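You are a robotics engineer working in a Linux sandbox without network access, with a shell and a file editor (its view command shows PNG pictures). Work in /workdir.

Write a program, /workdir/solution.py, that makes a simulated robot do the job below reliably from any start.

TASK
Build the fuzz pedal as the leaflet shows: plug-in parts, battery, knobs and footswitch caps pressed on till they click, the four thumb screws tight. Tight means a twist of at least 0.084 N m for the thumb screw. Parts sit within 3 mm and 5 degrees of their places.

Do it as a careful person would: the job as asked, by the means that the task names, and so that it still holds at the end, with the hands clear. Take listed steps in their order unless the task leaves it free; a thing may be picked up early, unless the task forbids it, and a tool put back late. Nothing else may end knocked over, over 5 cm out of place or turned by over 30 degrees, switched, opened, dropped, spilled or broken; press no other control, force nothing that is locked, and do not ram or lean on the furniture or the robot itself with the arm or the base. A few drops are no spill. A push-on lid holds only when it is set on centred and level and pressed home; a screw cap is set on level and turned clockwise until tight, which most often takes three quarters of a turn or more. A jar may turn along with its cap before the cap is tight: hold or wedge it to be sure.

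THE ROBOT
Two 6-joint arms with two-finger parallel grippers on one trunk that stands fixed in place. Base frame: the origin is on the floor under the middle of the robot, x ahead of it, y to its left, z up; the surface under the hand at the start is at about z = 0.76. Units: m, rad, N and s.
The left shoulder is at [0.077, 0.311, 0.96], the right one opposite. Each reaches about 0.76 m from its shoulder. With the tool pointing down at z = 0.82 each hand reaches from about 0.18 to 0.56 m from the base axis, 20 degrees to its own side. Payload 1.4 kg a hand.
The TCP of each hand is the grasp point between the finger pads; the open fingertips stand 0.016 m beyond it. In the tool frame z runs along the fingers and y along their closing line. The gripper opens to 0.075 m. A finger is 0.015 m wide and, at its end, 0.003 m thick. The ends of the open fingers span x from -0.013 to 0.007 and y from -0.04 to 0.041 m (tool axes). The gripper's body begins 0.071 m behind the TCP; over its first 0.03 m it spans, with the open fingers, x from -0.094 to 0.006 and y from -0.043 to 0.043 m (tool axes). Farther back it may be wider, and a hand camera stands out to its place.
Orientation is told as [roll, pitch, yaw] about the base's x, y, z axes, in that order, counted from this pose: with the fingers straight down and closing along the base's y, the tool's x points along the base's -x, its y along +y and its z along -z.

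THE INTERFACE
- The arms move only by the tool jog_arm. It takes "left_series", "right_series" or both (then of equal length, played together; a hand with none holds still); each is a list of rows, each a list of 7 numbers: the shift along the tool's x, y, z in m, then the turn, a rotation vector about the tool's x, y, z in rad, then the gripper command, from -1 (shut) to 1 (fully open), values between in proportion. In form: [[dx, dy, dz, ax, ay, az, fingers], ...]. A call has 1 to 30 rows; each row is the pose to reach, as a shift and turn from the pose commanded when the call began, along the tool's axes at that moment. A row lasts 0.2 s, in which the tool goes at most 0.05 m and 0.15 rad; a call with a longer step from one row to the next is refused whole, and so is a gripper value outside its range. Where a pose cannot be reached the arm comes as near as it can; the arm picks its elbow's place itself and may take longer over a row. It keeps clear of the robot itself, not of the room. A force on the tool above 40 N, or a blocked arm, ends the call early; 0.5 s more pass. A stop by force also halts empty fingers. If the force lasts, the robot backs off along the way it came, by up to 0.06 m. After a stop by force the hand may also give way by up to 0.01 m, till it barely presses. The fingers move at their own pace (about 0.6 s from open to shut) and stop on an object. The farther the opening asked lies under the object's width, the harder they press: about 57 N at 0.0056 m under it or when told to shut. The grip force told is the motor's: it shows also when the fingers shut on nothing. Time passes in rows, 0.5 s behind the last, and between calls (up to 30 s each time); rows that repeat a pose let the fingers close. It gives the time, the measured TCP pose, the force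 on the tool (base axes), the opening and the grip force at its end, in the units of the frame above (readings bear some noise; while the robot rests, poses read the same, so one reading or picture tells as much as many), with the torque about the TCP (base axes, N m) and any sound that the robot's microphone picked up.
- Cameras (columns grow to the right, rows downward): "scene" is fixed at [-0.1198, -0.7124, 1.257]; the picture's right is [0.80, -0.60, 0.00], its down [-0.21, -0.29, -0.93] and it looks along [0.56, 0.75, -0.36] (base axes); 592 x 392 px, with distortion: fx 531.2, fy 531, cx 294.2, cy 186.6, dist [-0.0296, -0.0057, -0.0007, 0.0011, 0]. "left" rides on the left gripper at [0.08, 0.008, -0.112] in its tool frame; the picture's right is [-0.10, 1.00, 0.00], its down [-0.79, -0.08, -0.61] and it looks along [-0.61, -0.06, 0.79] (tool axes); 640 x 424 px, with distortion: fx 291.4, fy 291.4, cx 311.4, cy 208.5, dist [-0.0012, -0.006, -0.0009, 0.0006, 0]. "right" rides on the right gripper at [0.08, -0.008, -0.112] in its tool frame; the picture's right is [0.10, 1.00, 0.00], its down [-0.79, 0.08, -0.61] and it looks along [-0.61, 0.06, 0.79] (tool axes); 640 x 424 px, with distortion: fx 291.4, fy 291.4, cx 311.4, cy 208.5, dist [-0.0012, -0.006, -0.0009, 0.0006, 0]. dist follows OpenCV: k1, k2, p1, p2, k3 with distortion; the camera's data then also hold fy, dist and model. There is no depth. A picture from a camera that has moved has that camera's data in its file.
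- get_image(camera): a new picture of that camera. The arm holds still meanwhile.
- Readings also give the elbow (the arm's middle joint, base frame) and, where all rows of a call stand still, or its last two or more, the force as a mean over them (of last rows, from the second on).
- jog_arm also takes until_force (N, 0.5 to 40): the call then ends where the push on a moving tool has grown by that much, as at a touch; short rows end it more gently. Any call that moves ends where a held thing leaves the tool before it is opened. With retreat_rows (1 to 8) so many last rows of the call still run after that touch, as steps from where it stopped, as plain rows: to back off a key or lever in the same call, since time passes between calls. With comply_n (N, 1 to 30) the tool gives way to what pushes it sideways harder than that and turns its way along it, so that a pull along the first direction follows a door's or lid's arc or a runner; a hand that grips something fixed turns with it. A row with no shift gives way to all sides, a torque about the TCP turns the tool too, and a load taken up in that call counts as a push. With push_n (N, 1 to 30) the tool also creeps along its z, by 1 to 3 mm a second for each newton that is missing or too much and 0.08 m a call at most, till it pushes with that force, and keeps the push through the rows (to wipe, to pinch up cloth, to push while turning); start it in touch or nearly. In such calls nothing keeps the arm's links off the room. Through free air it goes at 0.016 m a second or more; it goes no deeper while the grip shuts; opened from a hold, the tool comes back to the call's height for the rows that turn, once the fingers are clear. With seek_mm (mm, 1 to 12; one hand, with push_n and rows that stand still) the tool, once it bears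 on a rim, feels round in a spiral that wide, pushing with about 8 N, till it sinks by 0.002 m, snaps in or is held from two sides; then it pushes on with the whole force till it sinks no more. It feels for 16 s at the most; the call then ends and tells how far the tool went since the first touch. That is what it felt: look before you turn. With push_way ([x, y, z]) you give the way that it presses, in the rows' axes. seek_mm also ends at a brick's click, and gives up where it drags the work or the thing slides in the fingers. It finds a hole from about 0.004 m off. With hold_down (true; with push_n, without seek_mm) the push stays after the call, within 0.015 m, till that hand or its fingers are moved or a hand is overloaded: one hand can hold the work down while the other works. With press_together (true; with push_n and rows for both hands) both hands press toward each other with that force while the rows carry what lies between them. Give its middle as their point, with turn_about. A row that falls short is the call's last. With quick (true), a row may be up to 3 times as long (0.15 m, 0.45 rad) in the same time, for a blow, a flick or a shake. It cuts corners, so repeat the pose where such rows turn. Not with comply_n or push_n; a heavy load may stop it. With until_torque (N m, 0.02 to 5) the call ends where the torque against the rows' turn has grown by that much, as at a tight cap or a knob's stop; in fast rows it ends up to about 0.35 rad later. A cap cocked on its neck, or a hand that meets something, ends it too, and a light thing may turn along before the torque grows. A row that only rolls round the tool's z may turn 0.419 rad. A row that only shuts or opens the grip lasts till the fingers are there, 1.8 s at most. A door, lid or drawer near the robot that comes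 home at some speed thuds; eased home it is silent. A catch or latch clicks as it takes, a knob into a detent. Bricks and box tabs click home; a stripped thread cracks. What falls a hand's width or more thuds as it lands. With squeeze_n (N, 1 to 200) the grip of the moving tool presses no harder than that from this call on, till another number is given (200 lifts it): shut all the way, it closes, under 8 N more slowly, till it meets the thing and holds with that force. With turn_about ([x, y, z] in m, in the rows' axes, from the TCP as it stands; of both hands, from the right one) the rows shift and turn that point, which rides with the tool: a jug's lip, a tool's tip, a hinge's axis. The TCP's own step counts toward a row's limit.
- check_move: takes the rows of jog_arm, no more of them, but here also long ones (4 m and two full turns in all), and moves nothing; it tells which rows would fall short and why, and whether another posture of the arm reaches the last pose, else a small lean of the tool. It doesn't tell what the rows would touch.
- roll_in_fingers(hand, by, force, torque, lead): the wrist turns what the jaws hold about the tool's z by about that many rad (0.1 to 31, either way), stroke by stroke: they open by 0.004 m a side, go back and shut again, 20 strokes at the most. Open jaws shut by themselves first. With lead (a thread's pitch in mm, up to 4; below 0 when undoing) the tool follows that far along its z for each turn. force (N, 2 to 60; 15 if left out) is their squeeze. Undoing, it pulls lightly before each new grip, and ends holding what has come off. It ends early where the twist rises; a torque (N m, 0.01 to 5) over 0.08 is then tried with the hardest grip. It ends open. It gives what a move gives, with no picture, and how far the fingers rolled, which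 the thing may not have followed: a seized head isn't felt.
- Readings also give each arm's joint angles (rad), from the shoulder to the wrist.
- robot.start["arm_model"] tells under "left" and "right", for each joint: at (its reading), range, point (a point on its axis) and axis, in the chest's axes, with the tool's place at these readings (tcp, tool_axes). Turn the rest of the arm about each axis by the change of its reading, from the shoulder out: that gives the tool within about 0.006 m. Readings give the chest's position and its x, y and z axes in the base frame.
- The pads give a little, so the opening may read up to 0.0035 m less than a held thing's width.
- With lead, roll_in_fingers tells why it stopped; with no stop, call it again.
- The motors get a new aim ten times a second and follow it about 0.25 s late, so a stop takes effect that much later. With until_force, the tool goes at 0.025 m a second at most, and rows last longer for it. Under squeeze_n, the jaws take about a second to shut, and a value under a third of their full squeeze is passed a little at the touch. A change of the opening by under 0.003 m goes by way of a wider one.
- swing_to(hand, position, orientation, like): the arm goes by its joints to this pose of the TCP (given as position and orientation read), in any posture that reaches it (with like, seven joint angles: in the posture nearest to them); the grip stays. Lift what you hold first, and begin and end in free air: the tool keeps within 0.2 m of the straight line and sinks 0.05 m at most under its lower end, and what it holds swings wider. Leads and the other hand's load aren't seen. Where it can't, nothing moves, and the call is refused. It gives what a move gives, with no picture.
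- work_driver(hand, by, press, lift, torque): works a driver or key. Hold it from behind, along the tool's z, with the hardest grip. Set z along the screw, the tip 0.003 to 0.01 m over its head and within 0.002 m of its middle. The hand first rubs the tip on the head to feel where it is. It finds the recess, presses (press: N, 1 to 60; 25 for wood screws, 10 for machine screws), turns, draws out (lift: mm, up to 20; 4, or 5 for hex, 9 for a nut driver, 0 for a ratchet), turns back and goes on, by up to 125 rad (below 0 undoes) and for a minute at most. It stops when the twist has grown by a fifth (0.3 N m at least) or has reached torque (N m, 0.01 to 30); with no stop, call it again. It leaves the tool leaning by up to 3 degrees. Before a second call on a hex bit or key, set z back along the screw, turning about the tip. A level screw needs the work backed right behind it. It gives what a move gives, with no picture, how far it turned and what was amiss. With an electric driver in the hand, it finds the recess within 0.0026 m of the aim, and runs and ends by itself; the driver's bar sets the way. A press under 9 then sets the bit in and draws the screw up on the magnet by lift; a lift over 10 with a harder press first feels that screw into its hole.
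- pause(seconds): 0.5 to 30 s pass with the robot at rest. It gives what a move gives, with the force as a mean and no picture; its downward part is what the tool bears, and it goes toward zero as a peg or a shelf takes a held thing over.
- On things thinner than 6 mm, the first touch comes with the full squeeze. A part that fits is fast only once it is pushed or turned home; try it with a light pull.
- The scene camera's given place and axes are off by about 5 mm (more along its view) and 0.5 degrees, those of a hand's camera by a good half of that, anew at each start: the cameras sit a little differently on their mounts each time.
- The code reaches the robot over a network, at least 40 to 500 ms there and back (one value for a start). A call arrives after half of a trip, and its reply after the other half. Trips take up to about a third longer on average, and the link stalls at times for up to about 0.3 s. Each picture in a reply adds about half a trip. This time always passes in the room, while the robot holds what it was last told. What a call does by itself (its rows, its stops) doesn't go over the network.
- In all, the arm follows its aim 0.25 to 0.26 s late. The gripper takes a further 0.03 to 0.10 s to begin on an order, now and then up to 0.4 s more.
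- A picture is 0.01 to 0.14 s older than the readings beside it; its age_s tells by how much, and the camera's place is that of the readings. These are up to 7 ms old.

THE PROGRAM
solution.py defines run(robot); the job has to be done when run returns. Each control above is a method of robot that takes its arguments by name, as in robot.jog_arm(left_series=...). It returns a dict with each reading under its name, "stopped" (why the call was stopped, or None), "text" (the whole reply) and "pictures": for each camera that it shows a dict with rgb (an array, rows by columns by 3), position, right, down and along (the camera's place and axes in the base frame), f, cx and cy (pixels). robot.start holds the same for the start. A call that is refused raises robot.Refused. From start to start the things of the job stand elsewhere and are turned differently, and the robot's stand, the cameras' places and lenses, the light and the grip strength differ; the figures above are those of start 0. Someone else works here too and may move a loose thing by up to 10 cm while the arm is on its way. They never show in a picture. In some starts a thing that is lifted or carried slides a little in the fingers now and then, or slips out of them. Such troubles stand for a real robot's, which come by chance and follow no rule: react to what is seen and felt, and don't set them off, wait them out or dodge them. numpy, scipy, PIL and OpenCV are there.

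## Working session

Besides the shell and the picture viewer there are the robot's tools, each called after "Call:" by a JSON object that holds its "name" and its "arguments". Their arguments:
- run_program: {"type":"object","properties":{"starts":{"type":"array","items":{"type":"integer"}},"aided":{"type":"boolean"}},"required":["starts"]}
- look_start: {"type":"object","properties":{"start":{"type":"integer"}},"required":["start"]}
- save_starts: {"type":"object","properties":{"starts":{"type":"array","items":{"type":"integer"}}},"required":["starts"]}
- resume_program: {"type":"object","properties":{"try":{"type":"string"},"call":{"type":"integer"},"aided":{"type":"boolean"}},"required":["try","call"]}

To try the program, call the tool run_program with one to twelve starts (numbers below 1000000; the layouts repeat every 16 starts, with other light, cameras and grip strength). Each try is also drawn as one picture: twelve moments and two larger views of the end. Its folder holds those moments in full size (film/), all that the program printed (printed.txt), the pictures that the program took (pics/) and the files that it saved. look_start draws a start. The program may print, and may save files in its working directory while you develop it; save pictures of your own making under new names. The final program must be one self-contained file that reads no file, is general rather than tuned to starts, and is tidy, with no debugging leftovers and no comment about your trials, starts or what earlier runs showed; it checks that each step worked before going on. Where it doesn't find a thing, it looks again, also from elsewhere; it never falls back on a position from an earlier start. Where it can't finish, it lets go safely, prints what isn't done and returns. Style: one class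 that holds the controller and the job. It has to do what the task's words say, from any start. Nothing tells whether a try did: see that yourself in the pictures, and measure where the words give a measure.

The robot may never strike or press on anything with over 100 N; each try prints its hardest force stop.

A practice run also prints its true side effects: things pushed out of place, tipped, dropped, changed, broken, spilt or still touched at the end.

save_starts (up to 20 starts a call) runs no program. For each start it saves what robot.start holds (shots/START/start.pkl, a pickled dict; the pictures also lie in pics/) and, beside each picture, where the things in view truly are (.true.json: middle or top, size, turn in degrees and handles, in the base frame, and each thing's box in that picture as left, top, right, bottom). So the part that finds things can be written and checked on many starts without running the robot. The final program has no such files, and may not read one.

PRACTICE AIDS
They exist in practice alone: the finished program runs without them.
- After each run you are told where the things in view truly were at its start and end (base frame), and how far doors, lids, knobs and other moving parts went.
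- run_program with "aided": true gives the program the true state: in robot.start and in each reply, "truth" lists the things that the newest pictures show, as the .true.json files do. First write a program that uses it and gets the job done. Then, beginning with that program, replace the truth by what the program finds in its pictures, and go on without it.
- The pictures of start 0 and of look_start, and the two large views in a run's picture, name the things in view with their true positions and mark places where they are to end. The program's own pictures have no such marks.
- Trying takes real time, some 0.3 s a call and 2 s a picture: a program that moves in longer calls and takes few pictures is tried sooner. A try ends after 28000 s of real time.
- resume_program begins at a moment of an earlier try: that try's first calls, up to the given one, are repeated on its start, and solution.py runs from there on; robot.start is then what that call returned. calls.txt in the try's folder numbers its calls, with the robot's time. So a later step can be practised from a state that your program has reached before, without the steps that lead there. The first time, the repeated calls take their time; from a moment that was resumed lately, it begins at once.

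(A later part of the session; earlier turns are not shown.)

```bash
cd /workdir; cp solution_031tidy.py solution.py; python3 - <<'E'
import glob,re
for f in sorted(glob.glob('runs/033*/log.txt')):
    cur=None;out=[];k=-1
    for l in open(f):
        if '=====' in l: k+=1; cur=[k,l.split()[4] if 'install' in l else None,0,0]; out.append(cur)
        if ' aim ' in l: cur[2]+=1
        if 'SLID' in l: cur[3]+=1
    print(f.split('/')[1],[(k,n,c) for k,n,c,s in out if c>2+(n=='panel')],'slid',[(k,n) for k,n,c,s in out if s])
E
f(){ echo "#### $1 $2"; python3 dev/steps.py runs/033_start$1 $2 full | grep -E 'plan|aim|lined|down|push|snap|sits| T |base|SLID' | sed -E 's/\]\[[^]]*\]/]/' | awk '/ T /{sub(/^ *[0-9]+ +/,""); printf " %s",$0; next}{printf "\n%s",$0}' | cut -c1-150; echo; }; f 97 5; f 101 4
```

```text
033_start101 [(2, 'board', 3)] slid []
033_start102 [(3, 'screw', 3)] slid []
033_start50 [(5, 'chip', 6)] slid []
033_start86 [(3, 'screw', 3), (4, 'screw', 3)] slid []
033_start91 [] slid []
033_start93 [(3, 'screw', 5), (4, 'screw', 3), (5, 'screw', 3)] slid []
033_start94 [(4, 'capacitor', 5)] slid []
033_start97 [] slid []
033_start99 [] slid []
#### 97 5

 168 plan chip direct contact [0.0 0.0 10.4] w 10.7 lean 0 0 room 9
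 180       base [0.374, 0.019, 0.792] yaw -90.0 tilt 0
 182  aim True board s0.53 n421 u2.7  [-0.9 -1.8 16.9]
 187  lined 5 [-0.1 -0.3 9.9] T [0.352, 0.02, 0.79] yaw -92.0 tilt 0
 188  aim True board s0.56 n404 u3.4  [1.4 0.6 9.7]
 192  lined 4 [-0.1 -0.1 6.4] T [0.35, 0.019, 0.787] yaw -90.0 tilt 0
 193   down [0.7 -0.1 3.2] [-1.1 1.5 2.7] T [0.351, 0.019, 0.784] yaw -90.0 tilt 1
 194   push 7 [0.5 -0.6 2.3] [0.9 -0.3 5.6] T [0.351, 0.019, 0.783] yaw -90.0 tilt 1
 195   push 10 [-0.1 -1.0 0.2] [0.1 0.0 8.4] T [0.351, 0.019, 0.782] yaw -90.0 tilt 1
 196   !! None heard: snap
 196   push 13 [-0.4 -0.8 -2.6] [-1.1 1.1 11.1] T [0.351, 0.019, 0.779] yaw -90.0 tilt 1
 197   push 1 [0.1 -0.9 -1.7] [-2.0 1.8 0.3] T [0.351, 0.019, 0.779] yaw -90.0 tilt 0

#### 101 4

 160 plan capacitor direct contact [0.0 0.0 13.9] w 10.6 lean 25 26 room 9
 173       base [0.387, 0.017, 0.792] yaw -90.0 tilt 0
 175  aim True board s0.64 n417 u4.5  [-3.1 -1.9 14.2]
 180  lined 5 [-0.3 -0.5 8.9] T [0.386, 0.048, 0.792] yaw 136.0 tilt 1
 181  aim True board s0.67 n404 u4.7  [-0.2 0.2 9.1]
 183  lined 2 [-0.3 0.3 6.8] T [0.386, 0.048, 0.789] yaw 136.0 tilt 1
 184   down [0.0 0.2 4.2] [-2.8 2.4 3.0] T [0.386, 0.048, 0.787] yaw 134.0 tilt 1
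 185   push 7 [-0.5 0.0 2.8] [-0.2 0.4 5.1] T [0.386, 0.048, 0.786] yaw 134.0 tilt 1
 186   push 10 [-0.9 0.1 1.4] [1.4 -0.2 7.4] T [0.386, 0.048, 0.785] yaw 134.0 tilt 1
 187   !! None heard: snap
 187   push 13 [-1.6 0.3 -1.7] [0.4 -1.3 11.1] T [0.386, 0.048, 0.783] yaw 134.0 tilt 1
 188   push 1 [-0.5 0.2 -0.7] [-0.1 -0.1 1.5] T [0.386, 0.048, 0.783] yaw 134.0 tilt 1
```

```bash
cd /workdir; cat > dev/u12.py <<'E'
from x14 import *
import json,glob
d='/workdir/runs/033_start101'
cks=sorted(int(re.findall(r'ck(\d+)',f)[0]) for f in glob.glob(d+'/ck*.pkl')); n0=max(c for c in cks if c<160)
r=Replay(d); r.n=n0; b=thaw(f'{d}/ck{n0}.pkl',r); h=b.left; seat=b.inner[2]
class Stop(BaseException): pass
def stop(*a): raise Stop
wrapm('lift',stop)
try: b.install(h,seat)
except Stop: pass
t=h.held; v=b.views[-1]; ims=[overlay(b,v,[t],scale=6,box='auto',pad=14)]
pickle.dump((b.views[-1].pose,t.pose,h.pose),open('/workdir/v/u12.pkl','wb'))
for i in (168,170,177,192):
    f=f'/workdir/runs/030_start101/pics/{i}_left.json'; p={**r.start['pictures']['left'],**json.load(open(f))}; p['rgb']=cv2.imread(f[:-4]+'png')[...,::-1].copy()
    w=make_view(p); v.rgb,v.fields,v.tints=w.rgb,w.fields,{}
    lever=carried(t.pose[:3,3]-apply(h.pose,t.pivot),h.pose[:3,:3]); sights=[(v,b.blockers(v,t,t.pose[:3,3]))]
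    fits=[match(sights,t.shape,t.pose,lever@s@lever.T) for s in (PINCH_DOUBT,SLIDE_DOUBT)]
    rng=np.random.default_rng(0)
    fits+=[match(sights,t.shape,nudged(t.pose,lever@(np.sqrt(np.diag(PINCH_DOUBT))*rng.normal(size=6))),lever@SLIDE_DOUBT@lever.T) for k in range(4)]
    for x in fits: e=step_between(t.pose,x.pose); print(i,f's{x.support:.2f} m{x.merit:.1f} n{x.count}',v3(e[:3]*1000),v3(e[3:]/DEG))
    best=max(fits,key=lambda x:x.merit); keep=t.pose; t.pose=best.pose; ims.append(overlay(b,v,[t],scale=6,box='auto',pad=14)); t.pose=keep
H=max(i.shape[0] for i in ims); cv2.imwrite('/workdir/v/r6.png',np.hstack([np.pad(i,((0,H-i.shape[0]),(0,0),(0,0))) for i in ims]))
E
cd dev; time python3 u12.py | tail -25; sed -n '/^def match/,/^def [a-z_]*(.*):$/p' ../src/b_sight.py | head -90
```

```text
 173 lifted 9.5 capacitor unseen [6.6 -0.0 23.8]
168 s0.35 m3.1 n28 [-2.0 -0.5 -0.9] [-1.5 6.6 0.0]
168 s0.41 m4.1 n29 [-0.5 -0.4 -2.2] [-1.9 8.3 0.0]
168 s0.41 m4.1 n29 [-0.4 -0.3 -2.3] [-1.8 8.2 -0.4]
168 s0.37 m3.7 n29 [-1.4 0.0 -1.8] [-0.4 8.8 0.4]
168 s0.40 m4.0 n29 [-0.7 -0.4 -2.2] [-1.6 8.6 0.6]
168 s0.41 m4.1 n29 [-0.6 -0.4 -2.1] [-3.0 7.9 -0.8]
170 s0.24 m1.3 n27 [-1.2 0.2 -0.4] [0.5 3.4 -0.0]
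170 s0.32 m2.4 n29 [-0.5 0.2 -2.2] [-0.5 7.9 -0.1]
170 s0.36 m2.4 n27 [0.8 0.3 -2.6] [0.8 1.5 -0.4]
170 s0.30 m1.8 n28 [-4.5 0.0 1.5] [1.1 4.1 0.4]
170 s0.33 m2.5 n29 [-0.7 0.2 -2.0] [0.1 7.9 0.5]
170 s0.33 m2.1 n27 [0.1 0.2 -2.1] [-0.2 1.3 -0.9]
177 s0.34 m2.1 n27 [-1.1 -0.2 -0.5] [-0.4 3.1 -0.0]
177 s0.39 m3.2 n29 [-2.2 -0.0 -1.0] [-0.8 7.6 -0.0]
177 s0.39 m3.2 n28 [-1.6 -0.0 -1.2] [-0.8 6.7 -0.4]
177 s0.37 m2.9 n28 [-2.2 0.0 -0.7] [0.1 6.2 0.4]
177 s0.38 m3.1 n28 [-2.0 0.0 -1.0] [-0.2 7.0 0.6]
177 s0.38 m3.0 n29 [-1.3 -0.1 -1.3] [-2.1 5.6 -0.8]
192 s0.22 m0.7 n27 [-1.1 0.1 -0.4] [0.1 3.1 -0.0]
192 s0.29 m1.8 n28 [-2.7 -0.0 -0.4] [-0.4 6.6 -0.0]
192 s0.30 m1.8 n28 [-2.5 0.0 -0.6] [-0.4 6.5 -0.4]
192 s0.27 m1.5 n28 [-4.1 -0.0 0.8] [0.6 5.6 0.4]
192 s0.26 m0.6 n26 [-0.6 0.2 -1.0] [1.4 -1.5 0.6]
192 s0.24 m0.7 n29 [-3.1 -0.0 0.3] [-1.3 4.5 -0.9]
def match(sights, shape, start, covariance):
    """Fits a shape to the edges in the sights (pairs of view and blockers), from a pose known that well."""
    def look(bold=False):
        return [marks for marks in (seen_marks(view, shape, pose, blockers, bold) for view, blockers in sights)
                if len(marks.index) > 2]

    def jacobian():
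        return np.vstack([mark_jacobian(marks, pose[:3, 3]) for marks in seen])

    pose, prior = start, np.linalg.inv(covariance)
    seen, spread, random = look(), covariance, np.random.default_rng(0)
    for attempt in range(9):
        play = np.sqrt(((jacobian() @ spread) * jacobian()).sum(1).mean()) if seen else 0
        if play < 0.9:
            break
        seen = play > 3 and look(bold=True) or look()
        steps = random.normal(size=(int(min(300 * play, 2500)), 6)) @ np.linalg.cholesky(spread).T
        steps[0] = 0
        away = steps + step_between(start, pose)
        scores = sum(edge_agreement(marks, pose[:3, 3], steps, play / 3).sum(1) for marks in seen)
        best = steps[np.argsort(((away @ prior) * away).sum(1) / 2 - scores)[:12]]
        pose, spread = nudged(pose, best[0]), spread * 0.12 + (best - best[0]).T @ (best - best[0]) / 30
    for spread in (1.3, 1.0, 0.8, 0.7, None):
        seen = look() if spread in (1.3, 0.7) else [seen_marks(marks.view, shape, pose, [], index=marks.index) for marks in seen]
        if not seen:
            return Record(pose=pose, count=0, support=0.0, merit=0.0)
        rows = jacobian()
        offsets, weights = np.hstack([nearest_edges(marks, spread or 0.7) for marks in seen])
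        information, pull = rows.T @ (rows * weights[:, None]) / 0.3, rows.T @ (weights * offsets) / 0.3
        if spread:
            pose = nudged(pose, np.linalg.solve(information + prior, pull - prior @ step_between(start, pose)))
    agreement = np.hstack([edge_agreement(marks, pose[:3, 3], np.zeros((1, 6)), 0)[0] for marks in seen])
    return Record(pose=pose, information=information, pull=pull, count=len(agreement), support=agreement.mean(),
                  merit=(agreement - 0.2) @ np.hstack([lone_share(marks) for marks in seen]))
real	0m3.862s
user	0m3.456s
sys	0m0.282s
```

View /workdir/v/r6.png

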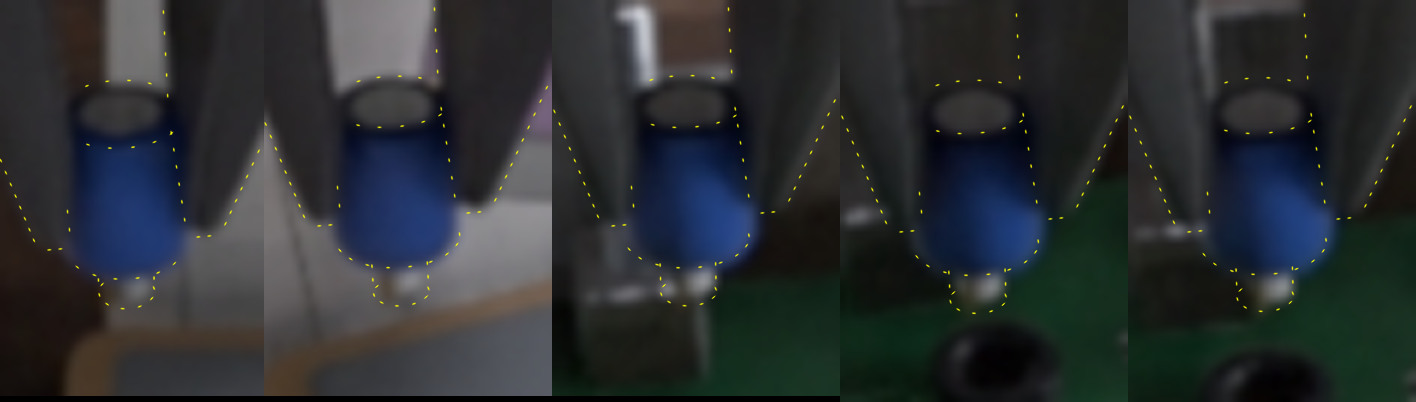

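```bash
cd /workdir; f(){ echo "#### $1 $2"; python3 dev/steps.py runs/033_start$1 $2 full | sed -n '/ base /,$p' | grep -E 'plan|aim|lined|down|push|snap|sits| T |base|SLID' | sed -E 's/\]\[[^]]*\]/]/' | awk '/ T /{sub(/^ *[0-9]+ +/,""); printf " %s",$0; next}{printf "\n%s",$0}' | grep -vE 'push (7|10|13|20|24) ' | cut -c1-120; echo; }; grep ' plan ' runs/033_start50/log.txt | tail -2; f 50 5; grep ' plan cap' runs/033_start94/log.txt | tail -2; f 94 4
```

```text
 129 plan capacitor direct contact [0.0 0.0 14.5] w 10.6 lean 32 33 room 9
 190 plan chip direct contact [1.1 -0.0 10.4] w 19.7 lean 38 37 room 9
#### 50 5

 202       base [0.363, 0.029, 0.792] yaw -89.0 tilt 0
 204  aim True board s0.56 n353 u3.2  [-2.4 0.5 14.6]
 206  lined 2 [-0.2 -0.0 8.9] T [0.34, 0.029, 0.788] yaw -90.0 tilt 0
 207  aim True board s0.55 n334 u2.1  [1.2 0.5 9.0]
 211  lined 4 [0.5 -0.3 7.3] T [0.339, 0.029, 0.786] yaw -90.0 tilt 0
 212   down [2.5 -0.4 5.3] [-0.2 0.3 3.9] T [0.34, 0.028, 0.784] yaw -90.0 tilt 1
 218   push 16 [0.3 0.4 2.5] [0.7 0.9 6.6] T [0.34, 0.029, 0.782] yaw -89.0 tilt 1
 220   push 1 [1.6 -0.3 3.2] [0.3 -0.2 1.9] T [0.34, 0.029, 0.782] yaw -89.0 tilt 1
 221   down [1.2 -0.7 6.7] [-0.8 0.3 -2.1] T [0.34, 0.028, 0.786] yaw -90.0 tilt 1
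 222  aim True board s0.35 n316 u4.1  [1.5 -0.7 7.0]
 232  lined 10 [0.0 -0.4 7.3] T [0.339, 0.029, 0.786] yaw -91.0 tilt 1
 233   down [1.3 -0.5 4.8] [0.4 0.8 3.8] T [0.339, 0.029, 0.783] yaw -89.0 tilt 1
 239   push 16 [0.1 0.5 3.5] [2.2 -1.2 3.3] T [0.339, 0.029, 0.782] yaw -89.0 tilt 1
 241   push 1 [0.7 -0.1 3.8] [0.6 -0.5 0.3] T [0.339, 0.029, 0.782] yaw -89.0 tilt 1
 242   down [0.2 0.4 8.6] [0.2 -1.0 -1.9] T [0.338, 0.029, 0.787] yaw -89.0 tilt 0
 243  aim True board s0.39 n339 u27.9  [0.6 -0.0 8.9]
 244  lined 1 [0.2 -0.0 7.4] T [0.338, 0.029, 0.785] yaw -88.0 tilt 0
 245   down [0.8 -2.0 4.4] [-1.1 -0.2 4.9] T [0.338, 0.028, 0.782] yaw -90.0 tilt 0
 251   push 16 [-0.5 -1.3 3.6] [0.8 -0.2 5.0] T [0.338, 0.028, 0.782] yaw -90.0 tilt 0
 253   push 1 [0.1 -1.5 4.1] [0.8 -0.6 1.2] T [0.338, 0.028, 0.782] yaw -90.0 tilt 0
 254   down [-0.6 -0.4 7.8] [1.5 -0.1 -2.7] T [0.338, 0.029, 0.786] yaw -90.0 tilt 0
 255  aim True board s0.47 n319 u25.4  [0.6 -0.5 7.7]
 262  lined 7 [-0.8 0.9 7.7] T [0.336, 0.03, 0.786] yaw -90.0 tilt 0
 263   down [0.5 -1.0 4.8] [-0.9 0.5 4.3] T [0.337, 0.029, 0.783] yaw -90.0 tilt 1
 269   push 16 [-0.8 -0.1 3.9] [1.6 -0.8 3.4] T [0.337, 0.029, 0.783] yaw -90.0 tilt 1
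 271   push 1 [-0.4 -0.0 4.3] [1.0 -0.6 0.6] T [0.336, 0.029, 0.783] yaw -90.0 tilt 0
 272   down [-2.1 2.0 7.7] [1.1 -0.9 -2.6] T [0.335, 0.031, 0.786] yaw -90.0 tilt 0
 273  aim True board s0.53 n325 u33.6  [1.1 -0.0 4.2]
 274   down [0.1 -0.0 2.5] [-1.2 1.8 0.4] T [0.334, 0.031, 0.784] yaw -89.0 tilt 3
 275   down [0.9 -1.4 1.2] [-1.9 1.4 4.5] T [0.335, 0.03, 0.783] yaw -90.0 tilt 3
 281   push 16 [-0.5 -0.1 0.1] [1.8 -2.0 5.5] T [0.334, 0.03, 0.782] yaw -90.0 tilt 3
 287   push 28 [-1.2 0.2 -0.0] [2.3 -2.2 2.1] T [0.334, 0.031, 0.782] yaw -89.0 tilt 3
 289   push 1 [0.1 -0.6 0.5] [0.4 0.9 -0.1] T [0.334, 0.031, 0.782] yaw -89.0 tilt 3
 298 sits True [2.0 -0.0 -0.9] chip s0.30 n38 u2.6 ; chip s0.51 n34 u2.5

 118 plan capacitor direct contact [0.0 0.0 14.2] w 10.6 lean 7 8 room 9
 151 plan capacitor direct contact [0.0 0.0 13.4] w 10.6 lean 10 9 room 9
#### 94 4

 173       base [0.362, 0.019, 0.792] yaw -89.0 tilt 0
 175  aim True board s0.55 n265 u3.1  [-0.6 -1.4 14.7]
 181  lined 6 [0.2 -0.1 10.7] T [0.362, 0.05, 0.792] yaw -94.0 tilt 1
 182  aim True board s0.57 n231 u3.1  [0.5 -0.1 10.3]
 186  lined 4 [-0.0 0.3 7.2] T [0.362, 0.05, 0.789] yaw -93.0 tilt 0
 187   down [0.5 -0.3 5.7] [-0.1 -0.6 4.2] T [0.362, 0.05, 0.787] yaw -92.0 tilt 1
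 191   push 16 [-1.4 0.2 3.0] [-0.3 0.9 15.8] T [0.362, 0.05, 0.786] yaw -92.0 tilt 1
 192   push 1 [-0.8 0.9 3.4] [-1.5 1.1 2.5] T [0.362, 0.05, 0.786] yaw -92.0 tilt 0 T [0.362, 0.05, 0.787] yaw -92.0 til
 194  aim True board s0.52 n212 u3.1  [-0.2 0.5 5.4]
 196  lined 2 [0.1 -0.1 6.7] T [0.362, 0.05, 0.788] yaw -91.0 tilt 1
 197   down [0.0 -0.1 4.3] [-2.2 3.0 3.5] T [0.361, 0.05, 0.786] yaw -92.0 tilt 0
 201   push 16 [-1.1 -0.3 3.4] [-0.1 -0.1 16.1] T [0.361, 0.05, 0.786] yaw -92.0 tilt 0
 202   push 1 [-0.3 0.1 3.9] [0.8 -1.7 1.7] T [0.361, 0.05, 0.786] yaw -92.0 tilt 0
 203   down [0.1 -0.3 8.4] [1.3 -0.8 -2.2] T [0.362, 0.049, 0.79] yaw -92.0 tilt 1
 204  aim True board s0.50 n204 u21.1  [0.0 0.5 4.5]
 209  lined 5 [0.6 0.3 7.0] T [0.362, 0.049, 0.792] yaw -94.0 tilt 1
 210   down [0.4 0.7 1.3] [1.0 -0.6 1.9] T [0.362, 0.05, 0.786] yaw -92.0 tilt 1
 211   down [0.2 1.4 0.9] [-2.2 2.0 3.5] T [0.362, 0.05, 0.786] yaw -92.0 tilt 1
 215   push 16 [-1.1 0.8 -0.4] [3.2 -0.7 15.2] T [0.362, 0.05, 0.786] yaw -92.0 tilt 1
 218   push 28 [-2.5 1.7 -1.6] [0.5 0.1 27.8] T [0.362, 0.05, 0.785] yaw -92.0 tilt 1
 219   push 1 [-0.7 1.4 -0.7] [-0.4 -0.2 2.8] T [0.362, 0.05, 0.786] yaw -92.0 tilt 1 T [0.362, 0.05, 0.787] yaw -92.0 t
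 221  aim True board s0.52 n210 u9.9  [0.0 -0.0 2.7]
 222   down [-0.1 -0.9 2.2] [2.7 -2.9 -1.4] T [0.361, 0.05, 0.786] yaw -92.0 tilt 1
 223   down [0.2 -1.0 1.7] [0.8 0.1 3.9] T [0.361, 0.05, 0.786] yaw -92.0 tilt 1
 227   push 16 [-1.6 -0.9 0.7] [2.1 -1.5 16.4] T [0.361, 0.05, 0.786] yaw -92.0 tilt 1
 230   push 28 [-4.0 1.3 -1.0] [1.1 -1.1 27.7] T [0.361, 0.05, 0.785] yaw -92.0 tilt 1
 231   push 1 [-0.7 -0.0 0.9] [2.4 -2.2 3.0] T [0.361, 0.05, 0.786] yaw -93.0 tilt 1
 239 sits True [0.1 0.3 3.7] capacitor s0.97 n28 u2.7 ; capacitor s0.74 n39 u4.7
 247   !! None heard: snap
 248   push 1 [389.9 50.2 807.4] [2.0 -0.9 1.0]
```

```bash
cd /workdir; grep -h '!!' runs/033_start50/log.txt | grep -v snap | cut -c1-260 | head -5; grep -c '!!.*reach' runs/0[23]*/log.txt | grep -v ':0'; cat > dev/u13.py <<'E'
from runner import *
C=read_calls('/workdir/runs/033_start50')
for n in range(211,221):
    nm,kw,r=C[n]; print(n,nm,np.round(r['left_joint angles'],3),r['left_ft_force'],extra_text(r)[:200], np.round(np.array(kw['left_series'])[-1]*1000) if 'left_series' in kw else '')
print([np.round(j['range'],2) for j in C[0][2]['arm_model']['left']['joints']] if 'joints' in C[0][2]['arm_model']['left'] else C[0][2]['arm_model']['left'].keys())
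E
cd dev; python3 u13.py; grep -n "def joint_room" -A12 ../src/a_geom.py
```

```text
 214   !! None left hand out of reach, approached as far as the arm can: row 2 (row 2: the arm would meet the robot's body; short by 0.006 m and 0.017 rad)
 216   !! None left hand out of reach, approached as far as the arm can: row 2 (row 2: the arm would meet the robot's body; short by 0.011 m and 0.035 rad)
 218   !! None left hand out of reach, approached as far as the arm can: row 2 (row 2: the arm would meet the robot's body; short by 0.025 m and 0.087 rad)
 235   !! None left hand out of reach, approached as far as the arm can: row 2 (row 2: the arm would meet the robot's body; short by 0.011 m and 0.035 rad)
 237   !! None left hand out of reach, approached as far as the arm can: row 2 (row 2: the arm would meet the robot's body; short by 0.017 m and 0.052 rad)
runs/024_start10/log.txt:2
runs/025_start32/log.txt:2
runs/025_start35/log.txt:1
runs/025_start42/log.txt:11
runs/025_start44/log.txt:2
runs/025_start46/log.txt:12
runs/026_start48/log.txt:3
runs/026_start51/log.txt:1
runs/026_start57/log.txt:1
runs/026_start58/log.txt:3
runs/026_start60/log.txt:3
runs/026_start62/log.txt:3
runs/029_start80/log.txt:7
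runs/029_start82/log.txt:3
runs/029_start89/log.txt:2
runs/029_start90/log.txt:4
runs/029_start91/log.txt:2
runs/029_start93/log.txt:14
runs/029_start94/log.txt:1
runs/033_start50/log.txt:18
runs/033_start94/log.txt:1
211 jog_arm [0.9  0.45 0.   2.1  0.2  2.08 0.74] [-0.9, 1.6, 0.3] left_mean force: [-1.01, 1.77, -0.19] | right_mean force: [-0.17, 0.11, -0.02] [    0.    -0.     0.     3.     2.     7. -1000.]
212 jog_arm [0.91 0.46 0.   2.11 0.18 2.1  0.76] [-0.2, 0.3, 3.9] left_mean force: [-0.48, 0.23, 4.42] | right_mean force: [0.03, 0.2, 0.24] [    9.     3.     8.   -25.   -12.   -15. -1000.]
213 jog_arm [0.91 0.46 0.   2.11 0.17 2.09 0.76] [0.4, 1.3, 5.0]  [   20.    13.     0.   -26.    83.    45. -1000.]
214 jog_arm [0.91 0.46 0.   2.11 0.17 2.09 0.76] [0.8, -0.2, 6.5] left hand out of reach, approached as far as the arm can: row 2 (row 2: the arm would meet the robot's body; short by 0.006 m and 0.017 rad) [   14.     7.     3.   -18.    46.    24. -1000.]
215 swing_to [0.91 0.46 0.   2.11 0.17 2.1  0.76] [0.0, 0.6, 0.3]  
216 jog_arm [0.9  0.46 0.   2.11 0.18 2.09 0.76] [1.5, -0.5, 6.6] left hand out of reach, approached as far as the arm can: row 2 (row 2: the arm would meet the robot's body; short by 0.011 m and 0.035 rad) [   54.    28.     7.   -69.   174.    89. -1000.]
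217 swing_to [0.9  0.46 0.   2.11 0.17 2.1  0.76] [-0.6, 0.5, 1.0]  
218 jog_arm [0.9  0.46 0.   2.11 0.18 2.09 0.76] [0.7, 0.9, 6.6] left hand out of reach, approached as far as the arm can: row 2 (row 2: the arm would meet the robot's body; short by 0.025 m and 0.087 rad) [   67.    36.     7.   -87.   213.   113. -1000.]
219 swing_to [0.9  0.46 0.   2.11 0.17 2.09 0.76] [1.1, 0.5, -0.2]  
220 jog_arm [0.9  0.46 0.   2.11 0.17 2.09 0.76] [0.3, -0.2, 1.9]  [    2.    -0.     1.     1.     6.     2. -1000.]
dict_keys(['at', 'range', 'point', 'axis', 'slides', 'tcp', 'tool_axes'])
258:def joint_room(arm, joints):
259-    """The least angle left to a joint's stop; a nearly straight elbow counts as one."""
260-    room = np.minimum(joints - arm.limits[:, 0], arm.limits[:, 1] - joints)
261-    return np.minimum(room.min(-1), joints[..., 2] - 0.4)
262-
263-
264-def arm_axes(arm, joints):
265-    """A point on each joint's axis, and that axis."""
266-    points = arm_points(arm, joints)
267-    plane = about_z(joints[0])
268-    axes = [UP, *[plane[:, 1]] * 3, (plane @ about_y(joints[1:4].sum()))[:, 0], tool_pose(arm, joints)[:3, 2]]
269-    return np.array([arm.base, *points, points[-1]]), np.array(axes)
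270-
```

```bash
cd /workdir; for s in 97 101; do grep ' all ' runs/033_start$s/log.txt | sed -E 's/ yaw [-0-9.]+//g; s/\[[-0-9.]+, [-0-9.]+, / /g; s/\]//g'; done; python3 - <<'E'
import json
for s in (96,102):
    L=open(f'/workdir/runs/030_start{s}/calls.txt').read().splitlines()
    out=[];n=0
    for l in L[:330]:
        k=l.split()[-1]
        if k=='get_image': n+=1; out.append(f'[{l.split()[0]}]')
        else: out.append({'jog_arm':'.','swing_to':'S','check_move':'c'}.get(k,k))
    print(s,''.join(out)[:1500])
E
ls runs/030_start96/pics | grep _left.png | sed 's/_left.png//' | sort -n | tr '\n' ' '; python3 -c "
import pickle,sys
sys.path.insert(0,'dev')
from runner import *
C=read_calls('runs/033_start97'); T=C[-1][2]['truth']; T=T['things'] if isinstance(T,dict) else T
print([t for t in T if 'capac' in t['name']])"
```

```text
  81       all board 0.792 tilt 0
 113       all board 0.792 tilt 0 ; capacitor 0.783 tilt 1
 160       all board 0.792 tilt 0 ; capacitor 0.784 tilt 0 ; capacitor 0.783 tilt 1
 200       all board 0.792 tilt 0 ; capacitor 0.784 tilt 0 ; capacitor 0.783 tilt 1 ; chip 0.779 tilt 0
 231       all board 0.792 tilt 0 ; relay 0.783 tilt 1 ; capacitor 0.784 tilt 0 ; capacitor 0.783 tilt 0 ; chip 0.779 tilt 0
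 264       all board 0.792 tilt 0 ; relay 0.784 tilt 0 ; capacitor 0.784 tilt 1 ; capacitor 0.783 tilt 1 ; chip 0.78 tilt 0 ; transistor 0.781 tilt 0
 297       all board 0.792 tilt 0 ; relay 0.784 tilt 4 ; capacitor 0.784 tilt 1 ; capacitor 0.784 tilt 1 ; chip 0.78 tilt 2 ; transistor- ; transistor 0.782 tilt 1
 115       all board 0.792 tilt 0
 152       all board 0.792 tilt 0 ; capacitor 0.783 tilt 1
 191       all board 0.792 tilt 0 ; capacitor 0.783 tilt 0 ; capacitor 0.783 tilt 0
 228       all board 0.792 tilt 0 ; capacitor 0.783 tilt 0 ; capacitor 0.783 tilt 0 ; chip 0.78 tilt 1
 263       all board 0.792 tilt 0 ; relay 0.783 tilt 1 ; capacitor 0.784 tilt 3 ; capacitor 0.783 tilt 1 ; chip 0.78 tilt 1
 301       all board 0.792 tilt 0 ; relay 0.783 tilt 1 ; capacitor 0.783 tilt 3 ; capacitor 0.783 tilt 1 ; chip 0.78 tilt 1 ; transistor 0.781 tilt 1
96 .[2].[4].[6].[8].[10].[12].[14].[16].[18].[20]..[23]..[26]..............[41].[43]..[46].[48]..[51].......[59].[61]....[66]..........[77]..[80].[82]..[85].[87]..[90]....[95].[97]...[101].............[115]..[118]..[121]..[124].....[130]..[133]..[136]............[149]..[152].[154]..[157]...........[169].[171]..[174].[176]..[179].[181]..[184].........[194].[196]......[203]S.[206].[208]..[211].........[221]..[224]...[228]...........[240].[242]..[245]..[248].......[256].[258]....[263]...........[275].........[285]............[298].[300]..[303]..[306].........[316]..[319]...[323].......
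102 .[2].[4].[6].[8].[10].[12].[14].[16].[18].[20]..[23]..[26]..........[37].[39]..[42]..[45].............[59].[61]..[64].[66]..[69]....[74].[76].....[82]............[95]..[98].[100]..[103].[105]..[108]....[113]..[116]....[121]...........[133].[135].[137]..[140]...........[152].[154]...[158]...........[170].[172].[174]..[177].....[183].[185]...[189]..............[204].[206]..[209]..[212].......[220].[222]...[226].............[240].[242]..[245]..[248].......[256].[258]..[261].[263].[265]..[268].[270].[272]..[275]..[278]........[287]..[290]...[294]...........[306].[308]..[311]..[314]..........[325].[327]..[330]
000 002 005 007 010 012 015 017 020 023 026 030 034 054 057 061 064 068 077 080 085 098 102 104 108 110 114 120 122 126 142 146 149 153 159 163 166 180 184 186 190 203 205 209 211 214 216 220 230 233 240 243 246 249 259 263 267 279 282 285 288 297 299 304 316 327 341 343 346 349 360 363 367 384 386 388 392 400 402 409 422 425 427 430 436 439 443 [{'name': 'capacitor', 'centre': [0.373, 0.05, 0.784], 'size': [0.011, 0.011, 0.018], 'yaw': 14.0, 'tilt': 1, 'foot_top_z': [0.775, 0.793]}, {'name': 'capacitor', 'centre': [0.373, -0.012, 0.784], 'size': [0.011, 0.011, 0.018], 'yaw': -172.0, 'tilt': 1, 'foot_top_z': [0.775, 0.793]}]
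```

```bash
cd /workdir/dev; cat > u14.py <<'E'
from runner import *
for s in (97,101):
    C=read_calls(f'/workdir/runs/033_start{s}')
    for name,side in (('capac',-1),('capac',1),('relay',0)):
        z='';t=''
        for n,(nm,kw,r) in enumerate(C):
            if n<100: continue
            T=r.get('truth') or []; T=T['things'] if isinstance(T,dict) else T
            T=[x for x in T if name in x['name'] and x['centre'][0]<0.42 and x['centre'][2]<0.789 and (side==0 or (x['centre'][1]-0.018)*side>0)]
            z+=str(round(T[0]['centre'][2]*1000)-780) if T else '.'; t+=str(min(9,T[0]['tilt'])) if T else '.'
        print(s,name,'z',z); print(s,name,'t',t)
E
python3 u14.py; cd ..; c=160,140,480,400; python3 dev/mont.py v/r7.png runs/030_start96 3 1.5 163:$c 233:$c 299:$c 402:$c $(ls runs/030_start96/pics | grep _left.png | sed 's/_left.png//' | sort -n | tail -1):$c $(ls runs/030_start96/pics | grep _right.png | sed 's/_right.png//' | sort -n | sed -n 15p):$c
```

```text
97 capac z .......86433333333333333333333333333333333333333344444444444444444444444444444444444444444444444444444444444444444444444444444444444444444444444444444444444444444444444444444444444444444444444444444444444
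97 capac t .......11111111111111111111111111111110111000000000000000000000000000000000000000000000000000000000000000000000000000000000000000000000000000000000000000000000111111111111111111111111111111111111111111111
97 capac z .....................................................8763333333333333333333333333333333333333333333333333333333333333333333333333333333333333333333333333333333333333333333333333333333333333444444444444444
97 capac t .....................................................1111111111111111111111111111111111110000000001111111111111111111111111100000000000000000000000000000000000111111111111111111111111111111111111111111111
97 relay z .............................................................................................................................7743333333333333333333333333333333444444444444444444444444444444444444444444444
97 relay t .............................................................................................................................1111111111111111111111111111111111100000000000000000000000000000234444444444444
101 capac z ..........................................8888753333333333333333333333333333333333333333333333333333333333333333333333333333333333333333333333333333333333334444444444444444444444444444444444444444444433
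101 capac t ..........................................2222222221111111111111111111111111111111110000000000000000000000000000000000000000000000000000000000000000000000003333333333333333333333333333333333333333333333
101 capac z ....................................................................................7653333333333333333333333333333333333333333333333333333333333333333333333333333333333333333333333333333333333333333333
101 capac t ....................................................................................1111110000000000000000000000000000000000000000000000000000000000000000001111111111111111111111111111111111111111111111
101 relay z ............................................................................................................................................................7752223333333333333333333333333333333333333333
101 relay t ............................................................................................................................................................2222221111111111111111111111111111111111111111
```

View /workdir/v/r7.png

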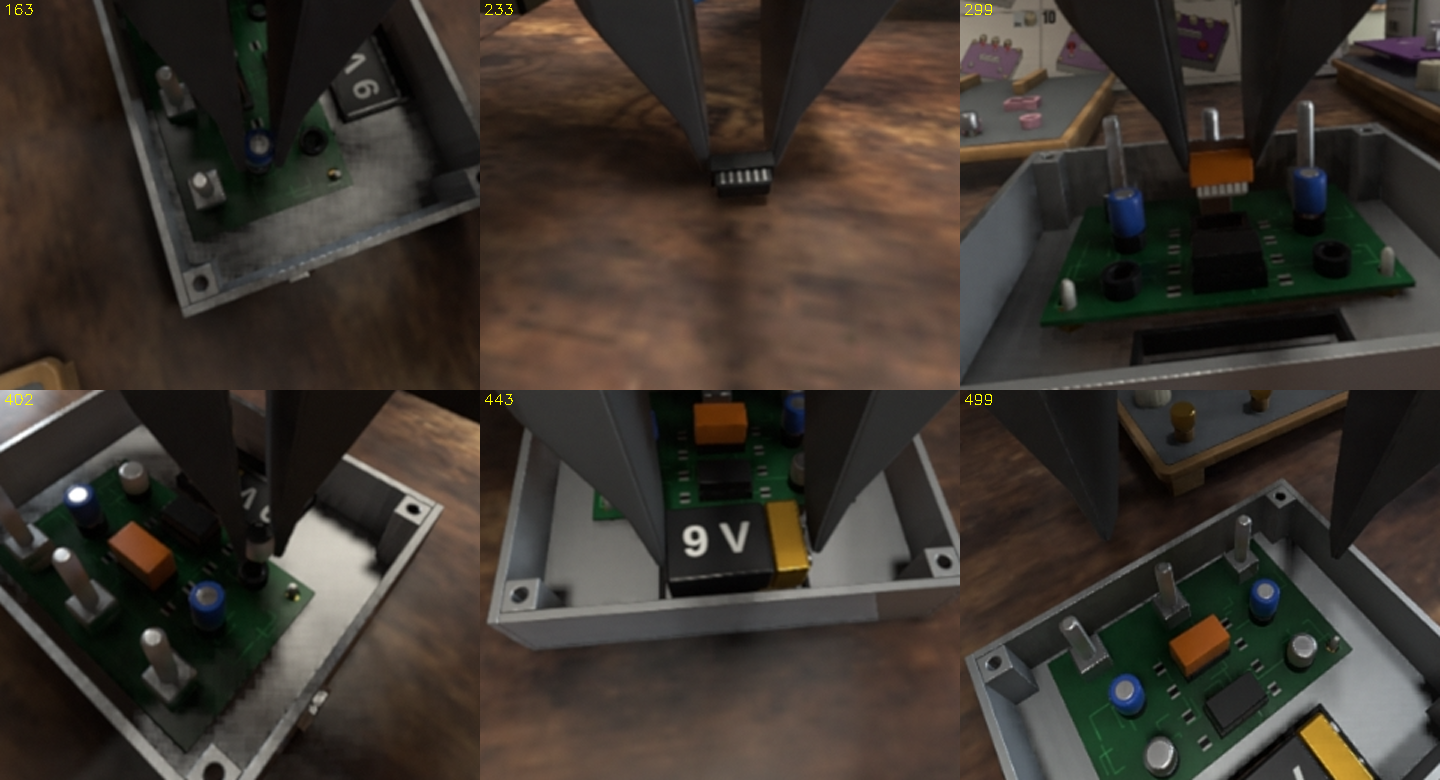

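```bash
cd /workdir; for s in 96 102; do ids=$(ls runs/030_start$s/pics | grep _right.png | sed 's/_right.png//' | sort -n | sed -n 16,27p | tr '\n' ' '); python3 dev/mont.py v/r8_$s.png runs/030_start$s 6 0.42 $ids; done; python3 -c "
import cv2,numpy as np
cv2.imwrite('v/r8.png',np.vstack([cv2.imread(f'v/r8_{s}.png') for s in (96,102)]))"; python3 dev/mont.py v/r9.png runs/030_start96 4 5 282:370,235,420,310 299:370,235,420,310 304:370,235,420,310  327:370,235,420,310
```

```text
(no output)
```

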